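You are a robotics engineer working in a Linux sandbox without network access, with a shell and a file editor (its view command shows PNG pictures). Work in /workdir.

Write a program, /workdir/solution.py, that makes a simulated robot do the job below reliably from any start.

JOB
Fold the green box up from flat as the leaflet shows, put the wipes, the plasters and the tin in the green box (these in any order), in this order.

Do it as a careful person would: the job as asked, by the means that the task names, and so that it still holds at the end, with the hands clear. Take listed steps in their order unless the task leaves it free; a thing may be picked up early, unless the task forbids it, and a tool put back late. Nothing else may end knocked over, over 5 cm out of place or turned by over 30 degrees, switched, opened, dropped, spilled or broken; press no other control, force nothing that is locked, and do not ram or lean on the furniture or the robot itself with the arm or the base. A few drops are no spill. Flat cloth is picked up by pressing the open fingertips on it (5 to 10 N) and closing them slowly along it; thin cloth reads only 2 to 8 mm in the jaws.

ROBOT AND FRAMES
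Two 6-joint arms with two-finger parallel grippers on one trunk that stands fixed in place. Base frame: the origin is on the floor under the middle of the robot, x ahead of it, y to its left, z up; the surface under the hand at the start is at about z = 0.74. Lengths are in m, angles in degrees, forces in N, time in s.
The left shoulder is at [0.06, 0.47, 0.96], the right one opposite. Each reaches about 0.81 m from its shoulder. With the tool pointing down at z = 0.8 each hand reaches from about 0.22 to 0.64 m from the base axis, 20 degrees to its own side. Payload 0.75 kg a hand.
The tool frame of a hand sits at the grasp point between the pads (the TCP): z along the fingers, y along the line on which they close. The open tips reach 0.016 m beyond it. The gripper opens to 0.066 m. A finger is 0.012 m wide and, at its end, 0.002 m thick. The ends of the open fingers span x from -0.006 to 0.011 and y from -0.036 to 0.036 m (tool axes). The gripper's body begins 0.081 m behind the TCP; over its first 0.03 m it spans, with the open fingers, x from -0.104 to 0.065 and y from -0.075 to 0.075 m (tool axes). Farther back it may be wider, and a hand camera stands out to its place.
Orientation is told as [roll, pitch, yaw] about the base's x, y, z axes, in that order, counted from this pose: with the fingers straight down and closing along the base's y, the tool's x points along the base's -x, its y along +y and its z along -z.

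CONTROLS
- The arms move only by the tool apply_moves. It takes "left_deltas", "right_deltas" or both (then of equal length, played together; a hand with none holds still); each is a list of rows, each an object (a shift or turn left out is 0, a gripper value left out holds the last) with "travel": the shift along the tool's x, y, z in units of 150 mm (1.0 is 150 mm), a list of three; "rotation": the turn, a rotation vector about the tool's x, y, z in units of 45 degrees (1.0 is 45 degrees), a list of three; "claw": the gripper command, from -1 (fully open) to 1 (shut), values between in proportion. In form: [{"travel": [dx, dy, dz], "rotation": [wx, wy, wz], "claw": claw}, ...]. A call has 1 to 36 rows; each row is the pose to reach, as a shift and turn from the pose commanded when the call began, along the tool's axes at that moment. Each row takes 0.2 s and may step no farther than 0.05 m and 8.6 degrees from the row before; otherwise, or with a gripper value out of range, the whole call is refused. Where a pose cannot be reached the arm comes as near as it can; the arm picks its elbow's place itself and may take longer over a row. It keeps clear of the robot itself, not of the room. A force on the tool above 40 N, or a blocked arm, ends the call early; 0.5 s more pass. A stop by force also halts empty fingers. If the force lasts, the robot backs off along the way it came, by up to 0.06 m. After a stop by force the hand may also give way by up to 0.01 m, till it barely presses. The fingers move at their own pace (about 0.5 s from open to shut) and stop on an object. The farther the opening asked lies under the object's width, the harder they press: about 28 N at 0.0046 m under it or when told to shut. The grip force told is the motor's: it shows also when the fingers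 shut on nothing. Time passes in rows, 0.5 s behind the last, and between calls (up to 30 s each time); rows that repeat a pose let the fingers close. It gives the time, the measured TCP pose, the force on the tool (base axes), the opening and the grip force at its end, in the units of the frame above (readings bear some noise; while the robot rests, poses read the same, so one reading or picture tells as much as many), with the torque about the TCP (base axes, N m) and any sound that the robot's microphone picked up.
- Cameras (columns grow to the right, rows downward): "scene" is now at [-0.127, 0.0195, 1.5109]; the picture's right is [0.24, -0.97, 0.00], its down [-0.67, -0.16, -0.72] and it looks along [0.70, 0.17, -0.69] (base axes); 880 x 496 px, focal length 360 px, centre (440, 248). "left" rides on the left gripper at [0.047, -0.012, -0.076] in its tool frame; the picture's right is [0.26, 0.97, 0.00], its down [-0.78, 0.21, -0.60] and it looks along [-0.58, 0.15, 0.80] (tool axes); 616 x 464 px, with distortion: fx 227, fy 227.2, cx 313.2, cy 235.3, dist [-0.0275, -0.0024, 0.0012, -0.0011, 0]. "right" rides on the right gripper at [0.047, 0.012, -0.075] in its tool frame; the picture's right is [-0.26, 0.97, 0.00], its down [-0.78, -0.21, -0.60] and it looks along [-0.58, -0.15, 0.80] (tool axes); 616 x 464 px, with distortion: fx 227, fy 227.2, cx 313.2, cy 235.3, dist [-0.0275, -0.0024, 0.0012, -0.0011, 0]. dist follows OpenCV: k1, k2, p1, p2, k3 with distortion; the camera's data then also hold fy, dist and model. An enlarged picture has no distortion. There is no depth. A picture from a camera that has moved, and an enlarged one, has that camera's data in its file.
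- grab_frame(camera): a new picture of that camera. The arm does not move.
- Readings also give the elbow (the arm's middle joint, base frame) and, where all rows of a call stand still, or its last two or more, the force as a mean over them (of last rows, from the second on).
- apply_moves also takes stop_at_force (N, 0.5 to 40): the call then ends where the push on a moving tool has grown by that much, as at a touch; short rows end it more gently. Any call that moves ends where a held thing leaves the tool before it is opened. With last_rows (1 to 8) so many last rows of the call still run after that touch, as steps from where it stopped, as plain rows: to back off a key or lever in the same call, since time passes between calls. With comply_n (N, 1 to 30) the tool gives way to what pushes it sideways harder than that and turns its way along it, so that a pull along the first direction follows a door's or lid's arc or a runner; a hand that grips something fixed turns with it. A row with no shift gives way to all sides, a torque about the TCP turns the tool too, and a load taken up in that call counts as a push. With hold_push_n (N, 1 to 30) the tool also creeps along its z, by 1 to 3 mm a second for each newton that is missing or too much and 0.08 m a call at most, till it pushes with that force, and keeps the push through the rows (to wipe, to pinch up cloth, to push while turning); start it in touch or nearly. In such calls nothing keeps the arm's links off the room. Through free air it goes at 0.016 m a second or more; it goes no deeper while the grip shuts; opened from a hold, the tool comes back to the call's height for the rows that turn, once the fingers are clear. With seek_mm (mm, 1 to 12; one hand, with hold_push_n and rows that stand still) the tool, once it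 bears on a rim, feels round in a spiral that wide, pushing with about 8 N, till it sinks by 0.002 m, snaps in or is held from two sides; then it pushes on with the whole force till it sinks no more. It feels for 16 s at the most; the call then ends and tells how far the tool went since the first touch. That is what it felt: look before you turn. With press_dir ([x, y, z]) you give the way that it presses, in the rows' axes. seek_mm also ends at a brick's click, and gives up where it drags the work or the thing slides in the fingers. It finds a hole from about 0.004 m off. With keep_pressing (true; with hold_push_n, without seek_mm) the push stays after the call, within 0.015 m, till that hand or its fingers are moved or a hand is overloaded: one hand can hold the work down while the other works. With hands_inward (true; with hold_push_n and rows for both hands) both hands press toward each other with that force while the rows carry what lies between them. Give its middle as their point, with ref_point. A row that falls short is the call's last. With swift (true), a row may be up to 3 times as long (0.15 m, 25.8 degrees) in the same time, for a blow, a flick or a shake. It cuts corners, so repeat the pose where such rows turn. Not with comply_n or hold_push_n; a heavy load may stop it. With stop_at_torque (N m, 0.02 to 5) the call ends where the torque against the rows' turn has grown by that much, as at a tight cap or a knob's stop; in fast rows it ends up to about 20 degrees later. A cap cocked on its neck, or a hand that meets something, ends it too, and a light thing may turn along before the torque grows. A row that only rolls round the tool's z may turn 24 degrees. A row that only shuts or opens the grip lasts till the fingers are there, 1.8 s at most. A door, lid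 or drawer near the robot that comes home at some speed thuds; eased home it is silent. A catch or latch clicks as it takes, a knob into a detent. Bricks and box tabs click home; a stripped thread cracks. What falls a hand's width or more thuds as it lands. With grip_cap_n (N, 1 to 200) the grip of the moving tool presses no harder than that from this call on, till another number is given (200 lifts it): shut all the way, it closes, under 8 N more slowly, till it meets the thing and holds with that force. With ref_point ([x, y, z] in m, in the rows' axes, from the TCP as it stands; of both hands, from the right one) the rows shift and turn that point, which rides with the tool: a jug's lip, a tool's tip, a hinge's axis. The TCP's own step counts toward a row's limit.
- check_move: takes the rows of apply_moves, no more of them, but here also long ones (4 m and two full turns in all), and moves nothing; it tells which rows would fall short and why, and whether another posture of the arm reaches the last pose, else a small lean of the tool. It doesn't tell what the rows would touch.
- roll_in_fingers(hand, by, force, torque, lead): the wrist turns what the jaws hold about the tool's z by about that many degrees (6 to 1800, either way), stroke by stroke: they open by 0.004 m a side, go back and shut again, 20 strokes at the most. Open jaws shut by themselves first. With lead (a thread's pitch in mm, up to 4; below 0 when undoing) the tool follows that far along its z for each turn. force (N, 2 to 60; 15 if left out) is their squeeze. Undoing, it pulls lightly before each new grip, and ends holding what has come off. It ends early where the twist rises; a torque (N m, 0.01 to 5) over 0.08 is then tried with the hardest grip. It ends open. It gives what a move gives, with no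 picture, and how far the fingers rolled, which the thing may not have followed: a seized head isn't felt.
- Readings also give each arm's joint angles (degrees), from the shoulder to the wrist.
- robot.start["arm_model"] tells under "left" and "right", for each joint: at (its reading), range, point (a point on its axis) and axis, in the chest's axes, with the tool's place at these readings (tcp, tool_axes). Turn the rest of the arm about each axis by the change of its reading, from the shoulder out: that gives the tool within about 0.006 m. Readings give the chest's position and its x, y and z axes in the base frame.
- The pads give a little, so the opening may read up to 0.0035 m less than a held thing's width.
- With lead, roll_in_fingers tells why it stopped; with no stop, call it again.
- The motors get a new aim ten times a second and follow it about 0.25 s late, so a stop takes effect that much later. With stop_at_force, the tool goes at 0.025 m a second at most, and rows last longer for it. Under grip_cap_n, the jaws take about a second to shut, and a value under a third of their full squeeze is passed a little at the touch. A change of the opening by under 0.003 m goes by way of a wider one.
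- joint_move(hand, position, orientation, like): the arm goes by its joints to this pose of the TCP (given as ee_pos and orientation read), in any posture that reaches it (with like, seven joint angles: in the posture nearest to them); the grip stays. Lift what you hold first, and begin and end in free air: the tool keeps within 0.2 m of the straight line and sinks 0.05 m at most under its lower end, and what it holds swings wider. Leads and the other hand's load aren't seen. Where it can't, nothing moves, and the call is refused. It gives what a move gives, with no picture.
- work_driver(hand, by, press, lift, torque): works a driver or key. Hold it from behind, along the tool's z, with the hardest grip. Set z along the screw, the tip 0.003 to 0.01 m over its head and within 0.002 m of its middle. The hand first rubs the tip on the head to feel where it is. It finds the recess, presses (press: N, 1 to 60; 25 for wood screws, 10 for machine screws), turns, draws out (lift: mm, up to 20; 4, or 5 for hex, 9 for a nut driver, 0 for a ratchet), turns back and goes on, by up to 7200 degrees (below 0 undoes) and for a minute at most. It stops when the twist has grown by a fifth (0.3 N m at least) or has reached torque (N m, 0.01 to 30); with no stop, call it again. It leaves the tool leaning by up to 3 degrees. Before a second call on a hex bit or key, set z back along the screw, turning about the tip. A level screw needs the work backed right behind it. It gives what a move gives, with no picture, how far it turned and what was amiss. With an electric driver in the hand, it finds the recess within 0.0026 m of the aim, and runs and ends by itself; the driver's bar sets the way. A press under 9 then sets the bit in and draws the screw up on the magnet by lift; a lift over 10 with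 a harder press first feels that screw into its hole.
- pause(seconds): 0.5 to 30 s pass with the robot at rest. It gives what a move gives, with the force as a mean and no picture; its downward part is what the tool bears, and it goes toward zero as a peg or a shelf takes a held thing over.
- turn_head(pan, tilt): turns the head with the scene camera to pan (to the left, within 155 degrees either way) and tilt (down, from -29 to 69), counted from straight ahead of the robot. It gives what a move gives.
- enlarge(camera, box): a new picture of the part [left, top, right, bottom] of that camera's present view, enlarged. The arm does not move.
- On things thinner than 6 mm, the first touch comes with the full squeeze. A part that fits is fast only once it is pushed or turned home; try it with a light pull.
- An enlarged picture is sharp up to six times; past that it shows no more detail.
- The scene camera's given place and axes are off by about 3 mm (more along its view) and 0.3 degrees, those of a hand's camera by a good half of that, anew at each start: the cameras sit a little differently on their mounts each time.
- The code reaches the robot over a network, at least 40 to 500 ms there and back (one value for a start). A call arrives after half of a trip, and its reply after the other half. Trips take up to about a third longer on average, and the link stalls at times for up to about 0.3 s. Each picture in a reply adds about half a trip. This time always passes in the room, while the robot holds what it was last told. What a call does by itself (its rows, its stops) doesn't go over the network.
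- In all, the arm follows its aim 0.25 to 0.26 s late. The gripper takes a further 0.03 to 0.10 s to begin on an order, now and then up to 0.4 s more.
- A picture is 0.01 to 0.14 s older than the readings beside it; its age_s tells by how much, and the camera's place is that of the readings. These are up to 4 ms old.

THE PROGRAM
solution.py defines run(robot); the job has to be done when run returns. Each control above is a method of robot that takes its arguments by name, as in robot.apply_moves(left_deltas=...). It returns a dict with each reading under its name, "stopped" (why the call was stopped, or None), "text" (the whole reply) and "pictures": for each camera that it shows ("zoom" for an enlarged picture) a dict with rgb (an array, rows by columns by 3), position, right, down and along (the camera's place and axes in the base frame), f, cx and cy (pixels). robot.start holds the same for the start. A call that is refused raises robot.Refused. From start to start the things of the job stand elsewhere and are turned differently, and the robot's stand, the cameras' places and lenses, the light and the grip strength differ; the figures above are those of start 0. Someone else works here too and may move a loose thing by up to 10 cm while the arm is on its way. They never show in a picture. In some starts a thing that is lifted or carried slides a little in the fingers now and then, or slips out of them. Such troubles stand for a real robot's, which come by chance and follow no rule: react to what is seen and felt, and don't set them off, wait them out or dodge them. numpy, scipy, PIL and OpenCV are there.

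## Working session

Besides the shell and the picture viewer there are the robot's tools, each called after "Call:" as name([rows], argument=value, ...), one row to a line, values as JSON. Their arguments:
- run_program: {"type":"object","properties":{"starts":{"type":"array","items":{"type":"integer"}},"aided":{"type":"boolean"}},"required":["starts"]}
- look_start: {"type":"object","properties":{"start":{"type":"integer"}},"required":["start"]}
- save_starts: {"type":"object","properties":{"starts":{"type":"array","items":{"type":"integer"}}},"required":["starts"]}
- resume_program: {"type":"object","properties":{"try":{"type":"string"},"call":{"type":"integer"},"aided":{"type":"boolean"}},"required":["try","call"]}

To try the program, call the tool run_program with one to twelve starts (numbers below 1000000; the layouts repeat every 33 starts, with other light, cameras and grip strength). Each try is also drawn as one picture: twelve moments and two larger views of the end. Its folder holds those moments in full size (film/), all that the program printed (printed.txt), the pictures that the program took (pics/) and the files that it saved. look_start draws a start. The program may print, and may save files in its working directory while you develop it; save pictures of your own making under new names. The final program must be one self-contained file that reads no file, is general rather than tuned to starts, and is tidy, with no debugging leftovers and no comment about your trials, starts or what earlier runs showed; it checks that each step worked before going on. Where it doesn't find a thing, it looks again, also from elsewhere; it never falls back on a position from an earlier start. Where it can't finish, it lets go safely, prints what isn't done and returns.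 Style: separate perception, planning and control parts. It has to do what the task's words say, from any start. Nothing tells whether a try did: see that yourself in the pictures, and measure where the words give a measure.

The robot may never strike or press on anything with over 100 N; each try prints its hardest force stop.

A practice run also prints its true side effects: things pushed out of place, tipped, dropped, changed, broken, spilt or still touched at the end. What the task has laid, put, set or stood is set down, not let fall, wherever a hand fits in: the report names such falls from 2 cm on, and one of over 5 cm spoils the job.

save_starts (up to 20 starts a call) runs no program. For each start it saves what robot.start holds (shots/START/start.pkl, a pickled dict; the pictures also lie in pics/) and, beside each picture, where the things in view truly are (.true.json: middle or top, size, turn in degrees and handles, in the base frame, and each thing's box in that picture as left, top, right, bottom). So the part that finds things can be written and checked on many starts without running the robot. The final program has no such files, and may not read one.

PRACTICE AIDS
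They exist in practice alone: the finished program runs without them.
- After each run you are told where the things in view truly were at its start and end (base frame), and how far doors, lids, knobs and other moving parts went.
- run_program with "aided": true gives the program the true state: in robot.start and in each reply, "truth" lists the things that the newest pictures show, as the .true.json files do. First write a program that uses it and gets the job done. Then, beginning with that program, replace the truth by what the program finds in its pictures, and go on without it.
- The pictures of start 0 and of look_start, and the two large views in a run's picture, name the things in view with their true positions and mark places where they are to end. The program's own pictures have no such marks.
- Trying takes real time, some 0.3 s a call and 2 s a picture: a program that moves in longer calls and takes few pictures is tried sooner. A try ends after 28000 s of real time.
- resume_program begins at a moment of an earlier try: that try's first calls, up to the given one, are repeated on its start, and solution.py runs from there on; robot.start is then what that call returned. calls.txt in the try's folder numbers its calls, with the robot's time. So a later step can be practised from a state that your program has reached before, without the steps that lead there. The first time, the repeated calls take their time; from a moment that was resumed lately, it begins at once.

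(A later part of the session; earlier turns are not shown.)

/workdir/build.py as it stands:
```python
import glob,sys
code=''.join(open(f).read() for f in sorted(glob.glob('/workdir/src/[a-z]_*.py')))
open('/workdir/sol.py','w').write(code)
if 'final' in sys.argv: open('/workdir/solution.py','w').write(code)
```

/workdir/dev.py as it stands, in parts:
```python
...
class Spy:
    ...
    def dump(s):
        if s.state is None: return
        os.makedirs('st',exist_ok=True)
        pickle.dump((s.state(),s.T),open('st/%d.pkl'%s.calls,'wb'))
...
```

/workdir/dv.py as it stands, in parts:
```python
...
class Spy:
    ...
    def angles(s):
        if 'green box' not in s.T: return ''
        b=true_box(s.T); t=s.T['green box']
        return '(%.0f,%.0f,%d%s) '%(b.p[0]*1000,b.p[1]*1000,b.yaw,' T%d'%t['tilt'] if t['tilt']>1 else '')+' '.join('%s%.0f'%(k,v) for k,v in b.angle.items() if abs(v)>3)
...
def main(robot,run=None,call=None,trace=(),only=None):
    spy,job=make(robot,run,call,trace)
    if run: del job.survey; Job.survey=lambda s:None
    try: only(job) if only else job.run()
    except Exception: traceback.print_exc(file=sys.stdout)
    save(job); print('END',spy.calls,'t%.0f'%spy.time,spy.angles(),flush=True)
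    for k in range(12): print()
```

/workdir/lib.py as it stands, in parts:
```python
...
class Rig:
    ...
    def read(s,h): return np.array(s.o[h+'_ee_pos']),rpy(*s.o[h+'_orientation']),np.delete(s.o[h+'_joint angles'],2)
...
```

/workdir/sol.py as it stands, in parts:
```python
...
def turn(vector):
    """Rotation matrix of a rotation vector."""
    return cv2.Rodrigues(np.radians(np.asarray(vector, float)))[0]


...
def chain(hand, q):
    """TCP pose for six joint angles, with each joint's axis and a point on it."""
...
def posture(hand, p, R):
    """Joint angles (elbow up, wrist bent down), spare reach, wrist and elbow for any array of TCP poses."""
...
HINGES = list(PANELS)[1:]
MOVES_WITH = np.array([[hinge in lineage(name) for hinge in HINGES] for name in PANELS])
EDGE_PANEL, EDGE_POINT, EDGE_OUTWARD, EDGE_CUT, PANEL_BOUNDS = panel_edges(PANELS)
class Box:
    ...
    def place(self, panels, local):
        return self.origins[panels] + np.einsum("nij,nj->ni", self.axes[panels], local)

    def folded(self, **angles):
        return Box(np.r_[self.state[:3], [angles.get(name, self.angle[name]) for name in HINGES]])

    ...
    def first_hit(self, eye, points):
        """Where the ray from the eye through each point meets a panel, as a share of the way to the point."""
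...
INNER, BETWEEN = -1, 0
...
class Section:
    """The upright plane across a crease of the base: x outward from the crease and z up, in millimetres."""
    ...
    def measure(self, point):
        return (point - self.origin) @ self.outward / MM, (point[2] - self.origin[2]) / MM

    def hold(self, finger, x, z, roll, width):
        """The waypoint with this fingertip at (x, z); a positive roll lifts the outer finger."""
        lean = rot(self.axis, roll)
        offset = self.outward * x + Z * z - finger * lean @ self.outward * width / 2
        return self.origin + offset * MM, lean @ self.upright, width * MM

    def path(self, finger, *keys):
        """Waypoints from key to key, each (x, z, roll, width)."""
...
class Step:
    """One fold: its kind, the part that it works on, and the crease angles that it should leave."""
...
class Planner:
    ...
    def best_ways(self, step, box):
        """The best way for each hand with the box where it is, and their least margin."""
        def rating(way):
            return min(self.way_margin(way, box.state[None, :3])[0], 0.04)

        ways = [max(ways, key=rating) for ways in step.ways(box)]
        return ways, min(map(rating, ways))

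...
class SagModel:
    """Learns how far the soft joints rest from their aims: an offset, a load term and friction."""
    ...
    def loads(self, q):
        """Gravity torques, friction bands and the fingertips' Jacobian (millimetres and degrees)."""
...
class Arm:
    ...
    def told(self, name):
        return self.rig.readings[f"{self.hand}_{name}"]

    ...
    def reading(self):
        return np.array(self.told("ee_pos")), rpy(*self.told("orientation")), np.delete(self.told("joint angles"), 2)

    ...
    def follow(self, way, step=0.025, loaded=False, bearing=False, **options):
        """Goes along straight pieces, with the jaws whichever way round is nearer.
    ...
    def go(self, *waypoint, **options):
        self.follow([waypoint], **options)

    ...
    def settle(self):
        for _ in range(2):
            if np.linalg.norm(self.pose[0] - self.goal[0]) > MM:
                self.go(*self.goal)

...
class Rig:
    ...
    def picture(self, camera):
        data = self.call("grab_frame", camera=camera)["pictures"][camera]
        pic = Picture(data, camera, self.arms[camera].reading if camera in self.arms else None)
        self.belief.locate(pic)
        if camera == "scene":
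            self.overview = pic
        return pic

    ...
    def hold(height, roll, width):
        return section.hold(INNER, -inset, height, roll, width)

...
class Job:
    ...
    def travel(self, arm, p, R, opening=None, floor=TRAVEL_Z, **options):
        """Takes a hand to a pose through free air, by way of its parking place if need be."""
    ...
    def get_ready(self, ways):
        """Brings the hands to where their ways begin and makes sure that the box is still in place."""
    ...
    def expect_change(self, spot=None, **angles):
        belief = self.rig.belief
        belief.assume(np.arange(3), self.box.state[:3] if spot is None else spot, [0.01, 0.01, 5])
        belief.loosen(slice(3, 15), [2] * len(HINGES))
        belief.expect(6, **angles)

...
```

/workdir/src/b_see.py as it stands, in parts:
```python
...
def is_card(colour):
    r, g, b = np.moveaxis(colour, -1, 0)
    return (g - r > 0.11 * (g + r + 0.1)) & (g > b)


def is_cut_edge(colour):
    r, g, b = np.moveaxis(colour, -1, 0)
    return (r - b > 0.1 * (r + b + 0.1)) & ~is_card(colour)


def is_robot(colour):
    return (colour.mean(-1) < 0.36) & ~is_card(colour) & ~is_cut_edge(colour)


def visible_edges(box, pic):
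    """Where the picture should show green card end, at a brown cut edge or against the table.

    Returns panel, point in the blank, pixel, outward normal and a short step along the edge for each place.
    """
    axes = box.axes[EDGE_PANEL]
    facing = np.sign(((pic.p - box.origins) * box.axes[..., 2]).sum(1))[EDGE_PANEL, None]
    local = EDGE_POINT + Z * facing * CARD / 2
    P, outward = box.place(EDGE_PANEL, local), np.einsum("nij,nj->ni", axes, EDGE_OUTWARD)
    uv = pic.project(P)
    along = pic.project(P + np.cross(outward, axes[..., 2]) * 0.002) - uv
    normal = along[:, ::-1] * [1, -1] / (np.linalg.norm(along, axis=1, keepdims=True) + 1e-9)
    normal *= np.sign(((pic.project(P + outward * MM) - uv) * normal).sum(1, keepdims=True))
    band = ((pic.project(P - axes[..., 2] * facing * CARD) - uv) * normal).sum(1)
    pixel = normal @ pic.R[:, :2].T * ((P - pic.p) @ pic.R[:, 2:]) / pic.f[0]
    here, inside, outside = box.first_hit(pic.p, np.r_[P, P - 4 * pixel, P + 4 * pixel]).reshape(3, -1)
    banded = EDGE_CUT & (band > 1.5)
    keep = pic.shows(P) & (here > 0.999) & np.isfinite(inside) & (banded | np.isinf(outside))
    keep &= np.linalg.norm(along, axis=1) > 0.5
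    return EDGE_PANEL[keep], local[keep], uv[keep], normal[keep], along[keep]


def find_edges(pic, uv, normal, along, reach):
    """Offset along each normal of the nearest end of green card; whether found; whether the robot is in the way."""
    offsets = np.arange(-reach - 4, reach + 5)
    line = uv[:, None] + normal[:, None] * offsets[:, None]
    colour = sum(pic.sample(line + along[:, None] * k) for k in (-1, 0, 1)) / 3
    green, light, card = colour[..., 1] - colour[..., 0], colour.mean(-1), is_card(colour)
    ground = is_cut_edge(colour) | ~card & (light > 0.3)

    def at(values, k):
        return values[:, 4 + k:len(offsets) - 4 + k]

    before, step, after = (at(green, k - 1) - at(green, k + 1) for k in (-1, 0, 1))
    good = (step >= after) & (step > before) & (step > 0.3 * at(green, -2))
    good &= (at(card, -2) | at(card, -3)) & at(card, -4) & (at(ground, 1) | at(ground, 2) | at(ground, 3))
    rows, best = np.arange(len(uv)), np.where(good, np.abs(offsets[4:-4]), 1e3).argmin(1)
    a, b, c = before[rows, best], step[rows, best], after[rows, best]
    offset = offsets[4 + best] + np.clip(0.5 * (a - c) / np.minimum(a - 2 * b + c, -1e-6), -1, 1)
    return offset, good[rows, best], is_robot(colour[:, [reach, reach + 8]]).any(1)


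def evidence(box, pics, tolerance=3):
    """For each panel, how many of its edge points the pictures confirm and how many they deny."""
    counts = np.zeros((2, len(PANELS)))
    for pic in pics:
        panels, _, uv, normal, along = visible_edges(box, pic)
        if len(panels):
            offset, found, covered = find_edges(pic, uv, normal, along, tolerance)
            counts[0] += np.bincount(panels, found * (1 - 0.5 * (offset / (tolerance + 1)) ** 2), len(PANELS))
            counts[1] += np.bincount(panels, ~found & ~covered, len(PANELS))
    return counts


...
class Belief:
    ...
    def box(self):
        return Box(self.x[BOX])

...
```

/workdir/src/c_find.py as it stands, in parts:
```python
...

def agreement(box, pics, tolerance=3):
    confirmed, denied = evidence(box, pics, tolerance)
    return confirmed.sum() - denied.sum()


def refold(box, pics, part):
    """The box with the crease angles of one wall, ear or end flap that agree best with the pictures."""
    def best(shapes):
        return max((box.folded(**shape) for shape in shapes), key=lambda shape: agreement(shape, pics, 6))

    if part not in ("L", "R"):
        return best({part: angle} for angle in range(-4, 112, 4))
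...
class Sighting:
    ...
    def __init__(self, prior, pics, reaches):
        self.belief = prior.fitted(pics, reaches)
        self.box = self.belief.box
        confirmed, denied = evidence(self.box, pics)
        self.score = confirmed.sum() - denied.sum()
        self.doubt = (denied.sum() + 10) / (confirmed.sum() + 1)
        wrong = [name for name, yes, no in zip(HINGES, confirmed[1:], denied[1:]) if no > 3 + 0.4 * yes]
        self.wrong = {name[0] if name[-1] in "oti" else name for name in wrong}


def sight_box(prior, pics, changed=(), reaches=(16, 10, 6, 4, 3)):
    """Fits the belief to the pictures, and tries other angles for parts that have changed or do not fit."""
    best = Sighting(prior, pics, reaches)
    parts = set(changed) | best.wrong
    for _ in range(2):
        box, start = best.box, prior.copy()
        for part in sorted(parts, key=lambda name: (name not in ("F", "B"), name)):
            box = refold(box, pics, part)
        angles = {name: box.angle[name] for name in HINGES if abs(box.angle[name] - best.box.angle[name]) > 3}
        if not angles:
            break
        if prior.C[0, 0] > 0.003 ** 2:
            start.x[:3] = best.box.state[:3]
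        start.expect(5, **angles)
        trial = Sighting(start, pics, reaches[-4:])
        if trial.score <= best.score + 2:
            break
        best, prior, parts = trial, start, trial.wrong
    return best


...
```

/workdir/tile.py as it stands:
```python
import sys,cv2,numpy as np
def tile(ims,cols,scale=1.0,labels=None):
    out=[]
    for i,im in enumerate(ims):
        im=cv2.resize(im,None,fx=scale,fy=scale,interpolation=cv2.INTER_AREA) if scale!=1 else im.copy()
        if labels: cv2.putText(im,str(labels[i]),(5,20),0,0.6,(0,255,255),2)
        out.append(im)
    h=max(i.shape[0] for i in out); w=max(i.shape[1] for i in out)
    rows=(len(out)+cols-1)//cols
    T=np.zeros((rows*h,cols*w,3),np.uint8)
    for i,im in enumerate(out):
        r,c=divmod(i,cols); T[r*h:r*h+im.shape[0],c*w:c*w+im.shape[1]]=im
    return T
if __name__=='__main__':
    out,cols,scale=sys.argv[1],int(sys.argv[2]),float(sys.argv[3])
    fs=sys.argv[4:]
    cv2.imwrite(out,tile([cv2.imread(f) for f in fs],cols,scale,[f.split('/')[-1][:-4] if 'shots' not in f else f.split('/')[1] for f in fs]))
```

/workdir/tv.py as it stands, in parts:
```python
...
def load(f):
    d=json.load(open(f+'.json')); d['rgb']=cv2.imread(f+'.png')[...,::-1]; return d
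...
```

```bash
cd /workdir; cat > xp.py <<'E'
"""pinch experiments"""
from dv import *
def fingers(arm,sec):
    p,R=arm.pose; s=np.sign(R[:,1]@sec.outward); d=R[:,1]*s*arm.width/2
    return 'in(%.1f,%.1f) out(%.1f,%.1f)'%(*sec.measure(p-d),*sec.measure(p+d))
def wrench(arm): return np.r_[arm.told('wrist_force'),arm.told('wrist_torque')]
def probe(job,wall,rolls,inset=3,press=8):
    arm=job.left; spy=job.rig.robot
    for roll in rolls:
        ways,m=job.planner.best_ways(Step('pinch',wall,{}),job.box); job.get_ready(ways)
        sec=Section(job.box,wall); hold=lambda z,w=66:sec.hold(INNER,-inset,z,roll,w)
        arm.follow([hold(40),hold(6-min(0,roll+2.5)*1.15)]); arm.settle(); w0=wrench(arm); print('roll',roll,'free',fingers(arm,sec),spy.angles())
        for z in (2,-1,-4,1.4-press):
            arm.go(*hold(z),bearing=True,step=0.005); w=wrench(arm)-w0
            print('  z',z,fingers(arm,sec),'Fz %.1f Fout %.1f T %.2f'%(w[2],w[:3]@sec.outward,w[3:]@sec.axis))
        job.rig.picture('left')
        arm.go(*hold(1.4-press,60)[:2],0.045,bearing=True,grip_cap_n=20); w=wrench(arm)-w0
        print('  shut w%.1f g%.0f'%(arm.width*1000,arm.told('grip_force')),fingers(arm,sec),'Fz %.1f T %.2f'%(w[2],w[3:]@sec.axis),spy.calls)
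        job.rig.picture('left'); print('  ',spy.angles())
        arm.follow([hold(8)[:2],hold(8),hold(8),hold(70)],loaded=True); job.expect_change()
E
cat > solution.py <<'E'
import sys; sys.path.insert(0,'/workdir')
import dv,xp
def run(robot): dv.main(robot,'049_start6',32,only=lambda j:xp.probe(j,'F',(-2.5,-4.5,-6.5,-0.5)))
E
cat runs/049_start6/solution.py 2>/dev/null | head -5; ls runs | tail -4
```

```text
import sys
sys.path.insert(0,"/workdir")
import dv
def run(robot): dv.main(robot,trace=('tuck',))
048_start9
049_start0
049_start6
049_start9
```

Call:
resume_program(try="049_start6", call=32, aided=true)

```text
start 6: the program ran to its end; ended at 148 s after 56 calls; force stops 0; side effects: none; picture: runs/050_start6/film.png
truly, at the start (base frame, m): green box middle [0.51, 0.05, 0.741], turned -92.0 degrees; wipes middle [0.353, -0.259, 0.762], turned -96.0 degrees; green box inside top [0.514, 0.049, 0.743], turned -92.0 degrees; plasters middle [0.433, -0.262, 0.759], turned -93.0 degrees; tin middle [0.513, -0.266, 0.761], turned -92.0 degrees; green box front wall middle [0.42, 0.053, 0.741], turned to 0.0 degrees (shut 90.0, open 0.0); green box left front ear middle [0.426, 0.175, 0.741], turned to 0.0 degrees (shut 90.0, open 0.0); green box right front ear middle [0.417, -0.069, 0.741], turned to 0.0 degrees (shut 90.0, open 0.0); green box left outer wall middle [0.515, 0.177, 0.741], turned to 0.0 degrees (shut 90.0, open 0.0); green box left wall top middle [0.516, 0.209, 0.741], turned to 0.0 degrees (shut 90.0, open 0.0); green box left inner wall middle [0.517, 0.241, 0.741], turned to 0.0 degrees (shut 90.0, open 0.0); green box right outer wall middle [0.506, -0.078, 0.741], turned to 0.0 degrees (shut 90.0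, open 0.0); green box right wall top middle [0.504, -0.11, 0.741], turned to 0.0 degrees (shut 90.0, open 0.0); green box back wall middle [0.601, 0.046, 0.741], turned to 0.0 degrees (shut 90.0, open 0.0); green box left back ear middle [0.604, 0.169, 0.741], turned to 0.0 degrees (shut 90.0, open 0.0); green box right inner wall middle [0.503, -0.142, 0.741], turned to 0.0 degrees (shut 90.0, open 0.0)
truly, at the end (base frame, m): green box middle [0.385, 0.15, 0.741], turned -86.0 degrees; wipes middle [0.353, -0.259, 0.762], turned -96.0 degrees; green box inside top [0.389, 0.15, 0.743], turned -86.0 degrees; plasters middle [0.433, -0.262, 0.759], turned -93.0 degrees; tin middle [0.513, -0.266, 0.761], turned -92.0 degrees; green box back wall middle [0.475, 0.156, 0.742], turned to 0.1 degrees (shut 90.0, open 0.0); green box right back ear middle [0.482, 0.034, 0.742], turned to 0.3 degrees (shut 90.0, open 0.0); green box left back ear middle [0.465, 0.278, 0.742], turned to 0.3 degrees (shut 90.0, open 0.0); green box right outer wall middle [0.394, 0.023, 0.742], turned to 0.1 degrees (shut 90.0, open 0.0); green box left outer wall middle [0.375, 0.277, 0.742], turned to 0.0 degrees (shut 90.0, open 0.0); green box right wall top middle [0.396, -0.01, 0.742], turned to -0.0 degrees (shut 90.0, open 0.0); green box front wall middle [0.294, 0.143, 0.742], turned to 0.1 degrees (shut 90.0, open 0.0); green box left wall top middle [0.373, 0.309, 0.742], turned to -0.0 degrees (shut 90.0, open 0.0); green box right inner wall middle [0.399, -0.041, 0.742], turned to -0.0 degrees (shut 90.0, open 0.0); green box left inner wall middle [0.371, 0.341, 0.742], turned to -0.0 degrees (shut 90.0, open 0.0); green box right front ear middle [0.304, 0.021, 0.742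], turned to 0.2 degrees (shut 90.0, open 0.0)
truly, parts that move: green box front wall turns from 90 (shut) to 0 (open) degrees: 0 at the start, 0 to 0.2 on the way, 0.1 at the end; green box left front ear turns from 90 (shut) to 0 (open) degrees: 0 at the start, 0 to 0 on the way, 0 at the end; green box right front ear turns from 90 (shut) to 0 (open) degrees: 0 at the start, 0 to 0.2 on the way, 0.2 at the end; green box left outer wall turns from 90 (shut) to 0 (open) degrees: 0 at the start, 0 to 0.3 on the way, 0 at the end; green box left wall top turns from 90 (shut) to 0 (open) degrees: 0 at the start, 0 to 0 on the way, -0 at the end; green box left inner wall turns from 90 (shut) to 0 (open) degrees: 0 at the start, 0 to 0 on the way, -0 at the end; green box right outer wall turns from 90 (shut) to 0 (open) degrees: 0 at the start, 0 to 0.3 on the way, 0.1 at the end; green box right wall top turns from 90 (shut) to 0 (open) degrees: 0 at the start, 0 to 0 on the way, -0 at the end
   see 37 sl s231 d0.17 err 2.2 -1.0 0.0 
roll -2.5 free in(-3.7,5.5) out(62.2,2.8) (390,152,-86) 
  z 2 in(-3.9,1.4) out(62.1,-1.5) Fz -0.9 Fout 0.1 T 0.03
  z -1 in(-3.4,1.1) out(62.3,-1.6) Fz 4.5 Fout -2.3 T 0.15
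  z -4 in(-2.8,0.8) out(62.3,-1.9) Fz 10.3 Fout -3.8 T 0.02
  z -6.6 in(-2.8,0.7) out(62.3,-2.0) Fz 13.3 Fout -6.4 T -0.09
  shut w49.9 g11 in(6.2,1.0) out(56.0,-0.7) Fz 11.6 T -0.32 44
   (389,151,-86) 
   see 49 sl s239 d0.15 err 1.8 -0.8 0.0 
roll -4.5 free in(-1.5,8.8) out(64.3,3.6) (389,151,-86) 
  z 2 in(-2.2,3.3) out(63.6,-1.8) Fz 5.4 Fout -6.5 T 0.08
  z -1 in(-1.7,3.1) out(63.4,-1.8) Fz 8.5 Fout -7.7 T 0.08
  z -4 in(-1.4,3.0) out(63.8,-1.9) Fz 14.4 Fout -10.9 T 0.27
  z -6.6 in(-0.8,2.9) out(63.7,-1.8) Fz 17.4 Fout -12.6 T 0.33
  shut w46.7 g5 in(14.5,0.9) out(61.1,-1.7) Fz 14.0 T 0.14 58
   (391,151,-86) 
   see 63 sl s234 d0.16 err 1.6 -0.6 0.2 
roll -6.5 free in(-1.5,10.7) out(63.6,3.3) (390,151,-86) 
  z 2 in(-1.5,5.9) out(62.8,-1.4) Fz 9.4 Fout -5.2 T 0.15
  z -1 in(-1.0,5.6) out(63.2,-1.5) Fz 11.8 Fout -7.1 T 0.19
  z -4 in(-0.6,5.3) out(62.8,-1.8) Fz 17.1 Fout -8.7 T 0.31
  z -6.6 in(-0.3,5.1) out(63.1,-1.8) Fz 19.2 Fout -9.4 T 0.36
  shut w45.4 g1 in(15.5,2.1) out(60.7,-1.7) Fz 14.3 T 0.29 72
   (390,151,-86) 
   see 77 sl s229 d0.17 err 1.6 -0.6 0.2 
roll -0.5 free in(-3.3,4.6) out(62.1,3.9) (390,151,-86) 
  z 2 in(-3.5,1.5) out(61.9,0.7) Fz 2.3 Fout -3.9 T 0.02
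  z -1 in(-3.5,0.9) out(61.9,0.1) Fz 6.0 Fout -4.8 T -0.16
  z -4 in(-3.5,0.8) out(62.5,-0.0) Fz 10.6 Fout -6.5 T -0.33
  z -6.6 in(-3.1,0.5) out(62.9,-0.2) Fz 16.4 Fout -7.6 T -0.58
  shut w48.0 g7 in(8.2,0.8) out(56.2,1.0) Fz 14.7 T -0.23 86
   (389,150,-86) 
END 88 t148 (385,150,-86)
```

```bash
cd /workdir; ls runs/025_start1 | head; sed -n 1,40p runs/025_start1/solution.py | cut -c1-200
```

```text
calls.txt
film
film.png
ident.pkl
pics
printed.txt
solution.py
import os,sys,pickle
sys.path.insert(0,"/workdir")
from lib import *
def run(robot):
    rng=np.random.default_rng(int(abs(robot.start['left_ee_pos'][0])*1e4)); o=robot.start; log={'left':[],'right':[]}
    rd=lambda h:(np.array(o[h+'_ee_pos']),rpy(*o[h+'_orientation']))
    cmd={h:rd(h) for h in log}; q={h:joints_for(h,*cmd[h]) for h in log}
    def ok(h,v):
        p,R=chain(h,v)[:2]; s=1 if h=='left' else -1
        return p[0]>0.28 and 0.25<s*p[1]<0.6 and 0.90<p[2]<1.05 and R[2,2]<-0.55 and 20<v[4]<120 and abs(v[5])<150 and abs(v[3])<80 and v[1]<65
    for k in range(70):
        new={}
        for h in log:
            for _ in range(5000):
                amp=np.exp(rng.uniform(np.log(0.3),np.log(25),6)) if k%3 else np.full(6,25.)
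                v=q[h]+amp*rng.uniform(-1,1,6)*(3 if k==0 else 1)
                if ok(h,v): break
            new[h]=v
        for n in range(1,100):
            P={h:[cmd[h]]+[chain(h,q[h]+(new[h]-q[h])*(i+1)/n)[:2] for i in range(n)] for h in log}
            if all(np.linalg.norm(u[0]-v[0])<0.03 and np.linalg.norm(rotvec(u[1].T@v[1]))<7 for h in log for u,v in zip(P[h],P[h][1:])): break
        kw={h+'_deltas':[{'travel':list(cmd[h][1].T@(p-cmd[h][0])/0.15),'rotation':list(rotvec(cmd[h][1].T@R)/45)} for p,R in P[h][1:]] for h in log}
        o=robot.apply_moves(**kw)
        if o['stopped'] or any('reach' in x for x in o): print(k,o['text'][-400:]); break
        for h in log:
            cmd[h]=P[h][-1]; q[h]=new[h]; log[h].append(np.r_[q[h],joints_for(h,*rd(h)),np.delete(o[h+'_joint angles'],2),o[h+'_wrist_force'],n,0])
        if k%10==9:
            o=robot.pause(seconds=2)
            for h in log: log[h].append(np.r_[q[h],joints_for(h,*rd(h)),np.delete(o[h+'_joint angles'],2),o[h+'_wrist_force'],0,1])
    pickle.dump(log,open('ident.pkl','wb')); print(o['time'])
```

```bash
cd /workdir; python3 - <<'E'
from tv import *
for st in (1,2,3):
  L=pickle.load(open(f'runs/025_start{st}/ident.pkl','rb'))
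  for h in L:
    A=[];b=[]
    for r in L[h]:
        qc,qr,F=r[:6],r[6:12],r[18:21]
        p,R,ax,pts=chain(h,qr); J=np.r_[np.cross(ax,p-pts).T,ax.T]
        M=np.linalg.inv(J.T)[:3]
        tq=SagModel(h).loads(qr)[0]
        A.append(np.c_[M*np.radians(qr-qc),M,M*tq]); b.append(F)
    A=np.concatenate(A);b=np.concatenate(b); x=np.linalg.lstsq(A,b,rcond=None)[0]
    print(st,h,'K',x[:6].round(0),'off',x[6:12].round(2),'g',x[12:].round(2),'res',np.std(A@x-b).round(2),np.std(b).round(2))
E
```

```text
1 left K [ 2. 31. 36.  3.  3. -5.] off [-0.09  0.48  0.07  0.16 -0.03  0.07] g [-0.   -0.1  -0.04  0.39  0.12 -0.  ] res 0.73 1.31
1 right K [ 20.  27.  -3.  12. -14.  -1.] off [ 0.16  0.65 -0.05 -0.58  0.02 -0.08] g [-0.   -0.06  0.06  0.42 -0.04 -0.  ] res 1.22 1.75
2 left K [74.  1. -0. 13. -3.  8.] off [-0.55  4.32 -0.94  2.39  2.38  1.08] g [-0.   -0.42  0.33 -1.96 -1.28 -0.  ] res 3.84 4.93
2 right K [-3. 21. 32. -4.  3. -4.] off [ 0.13  0.44  1.26  0.34 -0.01 -0.17] g [-0.   -0.09 -0.36 -1.49  0.1   0.  ] res 0.5 0.94
3 left K [ 1. 29. 44. -1. -4.  0.] off [-0.23  0.21 -0.06  0.13 -0.1   0.19] g [ 0.   -0.07 -0.03  0.35  0.22 -0.  ] res 0.73 1.21
3 right K [ 7. 34. 27. -5. -4. -1.] off [ 0.07  0.53  0.45  0.2  -0.13 -0.01] g [ 0.   -0.1  -0.16 -0.6  -0.19  0.  ] res 0.74 1.36
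```

```bash
cd /workdir; cat >> xp.py <<'E'
def stiff(job):
    arm=job.left; log=[]; rng=np.random.default_rng(0)
    for P,yaw in (([0.42,0.42,0.74],0),([0.56,0.40,0.74],70)):
        P=np.array(P); R=rot(Z,yaw)@R_DOWN
        job.travel(arm,P+Z*0.03,R,0.066); arm.go(P+Z*0.004,R); arm.settle()
        def note(): log.append(np.r_[posture('left',*arm.aim)[0],posture('left',*arm.reading[:2])[0],wrench(arm)])
        note()
        for k in range(16):
            d=np.r_[rng.uniform(-5,5),rng.uniform(-14,14),-rng.uniform(5,13)]*MM
            arm.go(P+d,turn(rng.uniform(-2,2,3)*[1,1,2])@R,bearing=True,step=0.005); note()
        arm.go(P+Z*0.03,R)
    pickle.dump(np.array(log),open('stiff.pkl','wb'))
E
sed -i 's/only=.*/only=xp.stiff)/' solution.py; python3 top.py 2>/dev/null | head -3; cat top.py | cut -c1-160 | head -8
```

```text
import sys
from tv import *
def top(i,s=0.004):
    d=shots_start(i)['pictures']['scene']; pic=Picture(d,'scene')
    yy,xx=np.meshgrid(np.arange(0.85,-0.55,-s),np.arange(1.05,0.1,-s))
    im=cv2.remap(np.ascontiguousarray(d['rgb'][...,::-1]),pic.project(np.stack([xx,yy,0*xx+0.74],-1)).astype('f4'),None,1)
    px=lambda x,y:(int((0.85-y)/s),int((1.05-x)/s))
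    for r in (0.6,0.69): cv2.circle(im,px(0.06,-0.47),int(r/s),(0,0,255),1)
```

View /workdir/runs/050_start6/film.png

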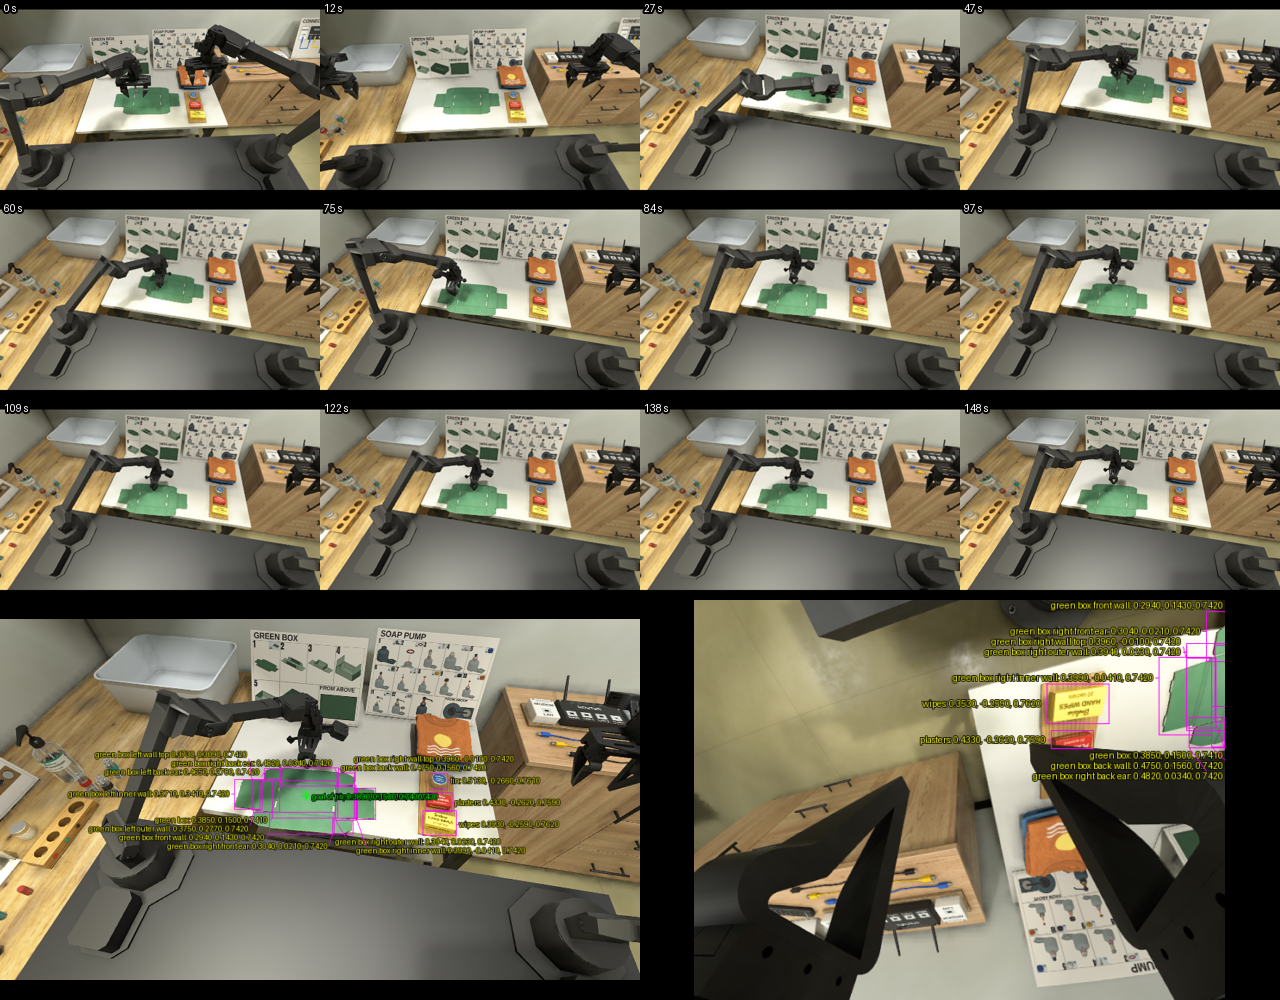

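```bash
cd /workdir; sed -i 's/(\[0.42,0.42,0.74\],0),(\[0.56,0.40,0.74\],70)/([0.55,0.30,0.74],0),([0.39,0.22,0.7428],50)/' xp.py
```

```text
(no output)
```

Call:
resume_program(try="049_start6", call=32)

```text
start 6: the program ran to its end; ended at 124 s after 29 calls; force stops 1, the hardest at 46 N; side effects: none; picture: runs/051_start6/film.png
truly, at the start (base frame, m): green box middle [0.51, 0.05, 0.741], turned -92.0 degrees; wipes middle [0.353, -0.259, 0.762], turned -96.0 degrees; green box inside top [0.514, 0.049, 0.743], turned -92.0 degrees; plasters middle [0.433, -0.262, 0.759], turned -93.0 degrees; tin middle [0.513, -0.266, 0.761], turned -92.0 degrees; green box front wall middle [0.42, 0.053, 0.741], turned to 0.0 degrees (shut 90.0, open 0.0); green box left front ear middle [0.426, 0.175, 0.741], turned to 0.0 degrees (shut 90.0, open 0.0); green box right front ear middle [0.417, -0.069, 0.741], turned to 0.0 degrees (shut 90.0, open 0.0); green box left outer wall middle [0.515, 0.177, 0.741], turned to 0.0 degrees (shut 90.0, open 0.0); green box left wall top middle [0.516, 0.209, 0.741], turned to 0.0 degrees (shut 90.0, open 0.0); green box left inner wall middle [0.517, 0.241, 0.741], turned to 0.0 degrees (shut 90.0, open 0.0); green box right outer wall middle [0.506, -0.078, 0.741], turned to 0.0 degrees (shut 90.0, open 0.0); green box right wall top middle [0.504, -0.11, 0.741], turned to 0.0 degrees (shut 90.0, open 0.0); green box back wall middle [0.601, 0.046, 0.741], turned to 0.0 degrees (shut 90.0, open 0.0); green box left back ear middle [0.604, 0.169, 0.741], turned to 0.0 degrees (shut 90.0, open 0.0); green box right inner wall middle [0.503, -0.142, 0.741], turned to 0.0 degrees (shut 90.0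, open 0.0)
truly, at the end (base frame, m): green box middle [0.393, 0.15, 0.741], turned -86.0 degrees; wipes middle [0.353, -0.259, 0.762], turned -96.0 degrees; green box inside top [0.397, 0.151, 0.743], turned -86.0 degrees; plasters middle [0.433, -0.262, 0.759], turned -93.0 degrees; tin middle [0.513, -0.266, 0.761], turned -92.0 degrees; green box left outer wall middle [0.384, 0.277, 0.742], turned to 0.1 degrees (shut 90.0, open 0.0); green box left wall top middle [0.382, 0.31, 0.742], turned to 0.0 degrees (shut 90.0, open 0.0); green box left back ear middle [0.473, 0.278, 0.742], turned to 0.4 degrees (shut 90.0, open 0.0); green box left front ear middle [0.295, 0.266, 0.742], turned to 0.4 degrees (shut 90.0, open 0.0); green box back wall middle [0.483, 0.157, 0.742], turned to 0.1 degrees (shut 90.0, open 0.0); green box left inner wall middle [0.379, 0.341, 0.742], turned to 0.0 degrees (shut 90.0, open 0.0); green box front wall middle [0.302, 0.144, 0.742], turned to 0.2 degrees (shut 90.0, open 0.0); green box right outer wall middle [0.402, 0.023, 0.742], turned to 0.0 degrees (shut 90.0, open 0.0); green box right back ear middle [0.49, 0.035, 0.742], turned to 0.2 degrees (shut 90.0, open 0.0); green box right front ear middle [0.312, 0.022, 0.742], turned to 0.2 degrees (shut 90.0, open 0.0); green box right wall top middle [0.404, -0.009, 0.742], turned to 0.0 degrees (shut 90.0, open 0.0)
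truly, parts that move: green box front wall turns from 90 (shut) to 0 (open) degrees: 0 at the start, 0 to 0.2 on the way, 0.2 at the end; green box left front ear turns from 90 (shut) to 0 (open) degrees: 0 at the start, 0 to 0.4 on the way, 0.4 at the end; green box right front ear turns from 90 (shut) to 0 (open) degrees: 0 at the start, 0 to 0.2 on the way, 0.2 at the end; green box left outer wall turns from 90 (shut) to 0 (open) degrees: 0 at the start, 0 to 0.4 on the way, 0.1 at the end; green box left wall top turns from 90 (shut) to 0 (open) degrees: 0 at the start, 0 to 0 on the way, 0 at the end; green box left inner wall turns from 90 (shut) to 0 (open) degrees: 0 at the start, 0 to 0 on the way, 0 at the end; green box right outer wall turns from 90 (shut) to 0 (open) degrees: 0 at the start, 0 to 0.1 on the way, 0 at the end; green box right wall top turns from 90 (shut) to 0 (open) degrees: 0 at the start, 0 to 0 on the way, 0 at the end
  !! 61 [('stopped in row 1 (left hand)', 'the force on the tool passed its limit at 46 N (the readings are from after the stop); the commanded pose is now the measured one')]
Traceback (most recent call last):
  File "/workdir/dv.py", line 83, in main
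    try: only(job) if only else job.run()
         ~~~~^^^^^
  File "/workdir/xp.py", line 30, in stiff
    arm.go(P+d,turn(rng.uniform(-2,2,3)*[1,1,2])@R,bearing=True,step=0.005); note()
    ~~~~~~^^^^^^^^^^^^^^^^^^^^^^^^^^^^^^^^^^^^^^^^^^^^^^^^^^^^^^^^^^^^^^^^^
  File "/workdir/sol.py", line 1026, in go
    self.follow([waypoint], **options)
    ~~~~~~~~~~~^^^^^^^^^^^^^^^^^^^^^^^
  File "/workdir/sol.py", line 1023, in follow
    self.play(rows, loaded or bearing, bearing, options)
    ~~~~~~~~~^^^^^^^^^^^^^^^^^^^^^^^^^^^^^^^^^^^^^^^^^^^
  File "/workdir/sol.py", line 1073, in play
    done += self.send(aims[done:done + 36], options)
            ~~~~~~~~~^^^^^^^^^^^^^^^^^^^^^^^^^^^^^^^
  File "/workdir/sol.py", line 1092, in send
    raise Interrupted(reply["stopped"])
sol.Interrupted: stopped in row 1 (left hand): the force on the tool passed its limit at 46 N (the readings are from after the stop); the commanded pose is now the measured one
END 61 t123 (390,152,-86)
```

```bash
cd /workdir; python3 - <<'E'
s=open('xp.py').read()
s=s.replace("-rng.uniform(5,13)]*MM","-rng.uniform(4,12 if yaw==0 else 7)]*MM").replace("range(16)","range(12)").replace("arm.go(P+Z*0.03,R)\n    pickle","arm.go(P+Z*0.03,R)\n        pickle")
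open('xp.py','w').write(s)
E
```

```text
(no output)
```

Call:
resume_program(try="049_start6", call=32, aided=true)

```text
start 6: the program ran to its end; ended at 129 s after 33 calls; force stops 0; side effects: none; picture: runs/052_start6/film.png
truly, at the start (base frame, m): green box middle [0.51, 0.05, 0.741], turned -92.0 degrees; wipes middle [0.353, -0.259, 0.762], turned -96.0 degrees; green box inside top [0.514, 0.049, 0.743], turned -92.0 degrees; plasters middle [0.433, -0.262, 0.759], turned -93.0 degrees; tin middle [0.513, -0.266, 0.761], turned -92.0 degrees; green box front wall middle [0.42, 0.053, 0.741], turned to 0.0 degrees (shut 90.0, open 0.0); green box left front ear middle [0.426, 0.175, 0.741], turned to 0.0 degrees (shut 90.0, open 0.0); green box right front ear middle [0.417, -0.069, 0.741], turned to 0.0 degrees (shut 90.0, open 0.0); green box left outer wall middle [0.515, 0.177, 0.741], turned to 0.0 degrees (shut 90.0, open 0.0); green box left wall top middle [0.516, 0.209, 0.741], turned to 0.0 degrees (shut 90.0, open 0.0); green box left inner wall middle [0.517, 0.241, 0.741], turned to 0.0 degrees (shut 90.0, open 0.0); green box right outer wall middle [0.506, -0.078, 0.741], turned to 0.0 degrees (shut 90.0, open 0.0); green box right wall top middle [0.504, -0.11, 0.741], turned to 0.0 degrees (shut 90.0, open 0.0); green box back wall middle [0.601, 0.046, 0.741], turned to 0.0 degrees (shut 90.0, open 0.0); green box left back ear middle [0.604, 0.169, 0.741], turned to 0.0 degrees (shut 90.0, open 0.0); green box right inner wall middle [0.503, -0.142, 0.741], turned to 0.0 degrees (shut 90.0, open 0.0)
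truly, at the end (base frame, m): green box middle [0.397, 0.148, 0.741], turned -84.0 degrees; wipes middle [0.353, -0.259, 0.762], turned -96.0 degrees; green box inside top [0.401, 0.148, 0.743], turned -84.0 degrees; plasters middle [0.433, -0.262, 0.759], turned -93.0 degrees; tin middle [0.513, -0.266, 0.761], turned -92.0 degrees; green box left outer wall middle [0.384, 0.275, 0.742], turned to 0.0 degrees (shut 90.0, open 0.0); green box left wall top middle [0.38, 0.307, 0.742], turned to 0.0 degrees (shut 90.0, open 0.0); green box left back ear middle [0.473, 0.279, 0.742], turned to 0.2 degrees (shut 90.0, open 0.0); green box left front ear middle [0.295, 0.26, 0.742], turned to 0.2 degrees (shut 90.0, open 0.0); green box left inner wall middle [0.377, 0.339, 0.742], turned to 0.0 degrees (shut 90.0, open 0.0); green box back wall middle [0.487, 0.158, 0.742], turned to 0.1 degrees (shut 90.0, open 0.0); green box front wall middle [0.307, 0.138, 0.742], turned to 0.2 degrees (shut 90.0, open 0.0); green box right outer wall middle [0.411, 0.021, 0.742], turned to 0.0 degrees (shut 90.0, open 0.0); green box right back ear middle [0.499, 0.036, 0.742], turned to 0.2 degrees (shut 90.0, open 0.0); green box right front ear middle [0.321, 0.017, 0.742], turned to 0.2 degrees (shut 90.0, open 0.0); green box right wall top middle [0.414, -0.011, 0.742], turned to 0.0 degrees (shut 90.0, open 0.0)
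truly, parts that move: green box front wall turns from 90 (shut) to 0 (open) degrees: 0 at the start, 0 to 0.2 on the way, 0.2 at the end; green box left front ear turns from 90 (shut) to 0 (open) degrees: 0 at the start, 0 to 0.2 on the way, 0.2 at the end; green box right front ear turns from 90 (shut) to 0 (open) degrees: 0 at the start, 0 to 0.2 on the way, 0.2 at the end; green box left outer wall turns from 90 (shut) to 0 (open) degrees: 0 at the start, 0 to 0.2 on the way, 0 at the end; green box left wall top turns from 90 (shut) to 0 (open) degrees: 0 at the start, 0 to 0 on the way, 0 at the end; green box left inner wall turns from 90 (shut) to 0 (open) degrees: 0 at the start, 0 to 0 on the way, 0 at the end; green box right outer wall turns from 90 (shut) to 0 (open) degrees: 0 at the start, 0 to 0.1 on the way, 0 at the end; green box right wall top turns from 90 (shut) to 0 (open) degrees: 0 at the start, 0 to 0 on the way, 0 at the end
END 65 t128 (397,148,-84)
```

```bash
cd /workdir; python3 - <<'E'
from tv import *
L=pickle.load(open('runs/052_start6/stiff.pkl','rb'))
D=[];T=[]
for r in L:
    qc,qr,W=r[:6],r[6:12],r[12:]
    p,R,ax,pts=chain('left',qr); J=np.r_[np.cross(ax,p-pts).T,ax.T]
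    D.append(qc-qr); T.append(-J.T@W); print((qc-qr).round(2),T[-1].round(2),W[:3])
D=np.array(D);T=np.array(T)
for j in range(6):
    a=np.polyfit(T[:,j],D[:,j],1); print(j,a.round(3),np.corrcoef(T[:,j],D[:,j])[0,1].round(3),np.std(np.polyval(a,T[:,j])-D[:,j]).round(2))
E
```

```text
[-0.1  -0.18 -0.27  0.01  0.02  0.36] [0.25 0.1  0.19 0.16 0.05 0.05] [0.9 0.3 0.1]
[ 0.16  0.6  -0.79  0.86 -0.22 -1.06] [ 0.91  5.19  0.46  0.54 -1.78 -0.14] [-7.   4.  13.3]
[-0.42  0.53  0.22 -0.81 -0.22 -0.01] [-0.64  8.28  3.66 -0.78 -0.38  0.07] [-1.8 -0.6 16.3]
[ 0.94  0.97 -0.52  0.94 -0.97 -1.26] [ 1.46  8.4   0.81  0.88 -2.95 -0.3 ] [-11.3   6.3  21.4]
[-0.   -0.28  1.02  0.4  -0.49 -0.33] [ 0.14  7.46  4.38  0.25  0.41 -0.05] [ 3.3 -0.9 13.4]
[ 0.41  1.02 -0.01 -0.71 -0.4   1.01] [ 0.48  8.91  2.4  -0.34 -1.54  0.1 ] [-7.5  3.7 19.7]
[ 0.19 -0.04  0.57 -0.05 -0.58  0.02] [ 0.69  6.6   3.47 -0.13  0.12  0.07] [ 1.5  1.  12.2]
[-1.31  0.47  1.08  0.31 -0.41 -0.62] [-1.89  9.07  5.   -0.32  0.19 -0.04] [ 1.6 -4.4 16.9]
[ 0.46  0.63 -0.17 -0.22  0.16  0.47] [ 0.44  8.29  2.83 -0.34 -0.93  0.09] [-4.5  2.6 17.6]
[-1.12  0.4   1.04  0.39  0.25 -0.34] [-1.27  8.97  5.99 -0.17  1.17  0.05] [ 5.4 -4.3 14.8]
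[ 0.91  0.48  0.12 -0.07 -0.72  1.67] [ 0.93  8.97  3.16 -0.05 -1.13  0.26] [-3.5  3.6 19.3]
[ 0.59  0.11  0.17  0.46 -0.89  2.72] [ 0.34  4.37 -0.07  0.12 -1.79  0.37] [-7.7  4.1 11.8]
[-1.48  0.07  1.05  0.23 -0.19 -0.02] [-1.07  7.76  5.13 -0.18  0.87  0.03] [ 4.7 -3.7 13.2]
[ 0.08 -0.35  0.33 -0.07 -0.45  0.05] [-0.08  0.4   0.41 -0.06  0.07 -0.03] [ 0.5 -0.7  0.8]
[-1.04  0.24  0.71  0.19 -0.39 -0.07] [-0.73  6.32  3.72 -0.33 -0.06  0.02] [ 1.4 -3.1 15.5]
[ 0.29  0.89 -0.59 -0.21 -0.22 -0.26] [ 0.58  6.96  0.09  0.02 -1.7  -0.06] [-8.3  7.5 20.8]
[-0.08  0.21  0.96 -0.4  -0.49 -0.28] [-0.11  6.85  3.98 -0.15 -0.04 -0.07] [ 2.1 -2.1 16.7]
[-1.13  0.52 -0.06 -0.11  0.54  0.4 ] [-1.24  3.99  2.24 -0.35  0.41  0.14] [-1.3 -2.4  8.5]
[-0.12  0.27  0.93 -0.58 -0.07 -0.63] [-0.27  6.61  4.97 -0.37  0.7  -0.18] [ 4.4 -4.5 14.4]
[-0.41  0.45  0.06  0.16 -0.05  0.58] [-0.34  4.73  1.86 -0.09 -0.56  0.06] [-1.  -0.1 12.9]
[ 0.24  0.41  0.59  0.46 -0.32 -0.71] [ 0.63  7.1   3.14  0.21 -0.69 -0.  ] [ 1.   1.3 19.1]
[ 0.6   1.01 -0.64  0.08 -0.31  0.66] [ 0.66  7.53  0.32  0.29 -1.96  0.09] [-7.7  7.7 22.9]
[ 0.95  0.58  0.3   0.13 -1.27  1.52] [ 0.89  8.09  1.14  0.41 -2.53  0.15] [-4.1  6.1 25.7]
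[ 0.74  0.68 -0.67  0.57  0.01  0.99] [ 1.1   5.42  0.29  0.63 -1.47  0.22] [-4.1  6.9 16.5]
[-0.18  0.37  0.18  0.38  0.23  0.14] [-0.66  4.48  1.82 -0.25  0.01  0.05] [-2.3 -0.2 10.6]
[ 0.7   0.79 -0.41 -0.25 -0.04 -0.59] [ 0.63  5.93  0.29  0.05 -1.36 -0.1 ] [-6.5  6.2 17.2]
0 [ 0.79 -0.06] 0.931 0.26
1 [ 0.08 -0.1 ] 0.513 0.32
2 [ 0.27 -0.45] 0.855 0.31
3 [0.86 0.09] 0.728 0.29
4 [ 0.2  -0.16] 0.53 0.33
5 [ 5.86 -0.02] 0.915 0.35
```

```bash
cd /workdir
python3 - <<'E'
s=open('src/b_see.py').read()
s=s.replace('''def is_robot(colour):
    return (colour.mean(-1) < 0.36) & ~is_card(colour) & ~is_cut_edge(colour)
''','''def is_robot(colour, brightest=0.36):
    return (colour.mean(-1) < brightest) & ~is_card(colour) & ~is_cut_edge(colour)
''')
s=s.replace('''    here, inside, outside = box.first_hit(pic.p, np.r_[P, P - 4 * pixel, P + 4 * pixel]).reshape(3, -1)
    banded = EDGE_CUT & (band > 1.5)
''','''    probes = np.r_[P, P - 4 * pixel, P + 4 * pixel, P + outward * 0.005]
    here, inside, outside, beyond = box.first_hit(pic.p, probes).reshape(4, -1)
    banded = EDGE_CUT & (band > 1.5) & ((beyond - 1) * np.linalg.norm(P - pic.p, axis=1) > 0.01)
''')
s=s.replace("is_robot(colour[:, [reach, reach + 8]]).any(1)","is_robot(colour[:, [reach, reach + 8]], 0.62).any(1)")
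s=s.replace('''        panels, _, uv, normal, along = visible_edges(box, pic)
        if len(panels):
            offset, found, covered = find_edges(pic, uv, normal, along, tolerance)
''','''        panels, local, uv, normal, along = visible_edges(box, pic)
        if len(panels):
            offset, found, covered = find_edges(pic, uv, normal, along, tolerance)
            covered |= np.linalg.norm(box.place(panels, local) - pic.p, axis=1) < 0.09
''')
open('src/b_see.py','w').write(s)
s=open('src/c_find.py').read()
s=s.replace('''    def best(shapes):
        return max((box.folded(**shape) for shape in shapes), key=lambda shape: agreement(shape, pics, 6))

''','''    moving = MOVES_WITH[:, HINGES.index(part + "o" if part in ("L", "R") else part)]

    def rating(shape):
        confirmed, denied = evidence(shape, pics, 6)
        return confirmed.sum() - denied.sum() if shape is box or confirmed[moving].sum() > 5 else -np.inf

    def best(shapes):
        return max([box] + [box.folded(**shape) for shape in shapes], key=rating)

''')
s=s.replace('''def agreement(box, pics, tolerance=3):
    confirmed, denied = evidence(box, pics, tolerance)
    return confirmed.sum() - denied.sum()


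''','')
s=s.replace('''        self.score = confirmed.sum() - denied.sum()
''','''        self.confirmed, self.score = confirmed.sum(), confirmed.sum() - denied.sum()
''')
s=s.replace("if trial.score <= best.score + 2:","if trial.score < best.score + 4 or trial.confirmed < best.confirmed + 2:")
open('src/c_find.py','w').write(s)
E
python3 build.py; time python3 lk.py all 049_start9 049_start6
```

```text
049_start9 9:0.07 12:0.05 15:0.06 17:3.10 20:0.05 23:0.05 26:0.06 34:0.05 38:0.05 47:0.05 51:0.05 59:0.05 63:0.05 75:0.06 79:0.09 89:0.07 93:0.08 103:0.07 107:0.07 115:0.08 119:0.08 128:0.07 132:0.07 140:0.08 144:0.07 152:0.05 156:0.08 167:0.05 171:0.08 182:0.05 185:0.06 194:0.04 197:0.14 206:0.04 209:0.09 219:0.18[Li+3] 222:0.07[Ri+3] 231:0.09[Ri+3] 234:0.13 235:0.13 246:0.12 247:0.12 251:0.21 252:0.21 261:0.15 264:0.11 273:0.10 277:0.09 287:0.22[Ri+3] 288:0.22[Ri+3] 292:0.07[Li+3 Ri+3] 295:0.08[Li+3 Ri+3] 298:0.05[Li+3] 301:0.05[Li+3] 306:0.05[Li+3] 318:0.09[RB-3] 322:0.05 326:0.07 348:0.79[RF-79 RB-69 Lo+59 Li+31 Ro-43 Ri+61] 350:0.05[Ri+3] 354:0.18[Ri+3] 355:0.18[Ri+3] 365:0.21[Ri+3] 366:0.21[Ri+3] 369:0.07[Ri+3] 370:0.07[Ri+3] 380:0.07[LF-41 Lo-3 Li+4 Ri+4] 381:0.07[LF-41 Lo-3 Li+4 Ri+4] 385:0.17[Lo-3 Li+4 Ri+4] 386:0.17[Lo-3 Li+4 Ri+4] 395:0.11[Li+3 Ri+4] 400:0.11[Ri+3] 414:0.14[RF-3 RB-6] 418:0.15[LF+3 RB+8] 422:0.13[LF+4 RB+9] 444:0.19[F-10 LF+11 LB-66 Lo-19 Li+75] 445:0.22[F-10 LF+3 LB-47 Lo-17 Li+71] 449:0.04 460:0.53[LF-47 RF-4 LB+12 RB-9 Lo+8 Li+48 Ro+40 Ri+130] 465:0.07[Ri+3] 478:0.10[RF-5 RB-3] 482:0.07[LF+6 RF-6] 499:0.33[LF+11 RF-70 B-13 LB-57 RB-19 Lo+3 Li+33 Ro-5] 500:0.19[F+8 B-13 RB+10] 505:0.08[Ri+3] 518:0.09[RB-3] 522:0.10[LF+4 RF-6] 543:0.11[B-12] 547:0.18 549:3.29[F-27 LF-18 B-11 Lo+20 Li+78] 557:0.06[Li+78 Ri+3] 560:0.18[Ri+3] 562:3.18[F-31 LF+22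 B-36 LB-13 Lo+50 Li+60 Ri+3] 573:0.09[LF+3 Lo-4 Li+3] 574:0.09[LF+3 Lo-4 Li+3] 580:0.09[Lo-3] 594:0.11[LF+3] 598:0.09[LF+6 RF-6] 619:0.70[F+12 LF+3 RF+5 B-12 LB+4 RB+9 Lo+17 Li-3] 623:0.16[Ri+3] 624:0.17[Ri+3] 634:0.15[Lo-3 Ri+3]
049_start6 9:0.06 12:0.05 15:0.06 16:0.06 19:0.05 22:0.04 25:0.05 31:1.39[F+39 RF+71 B+19 Li+90] 32:0.06 36:0.06 44:0.06 50:0.05 53:0.06 63:0.06 67:0.06 72:0.07 75:0.08 84:0.06 88:0.06 91:0.06
real	1m45.716s
user	1m51.496s
sys	0m0.338s
```

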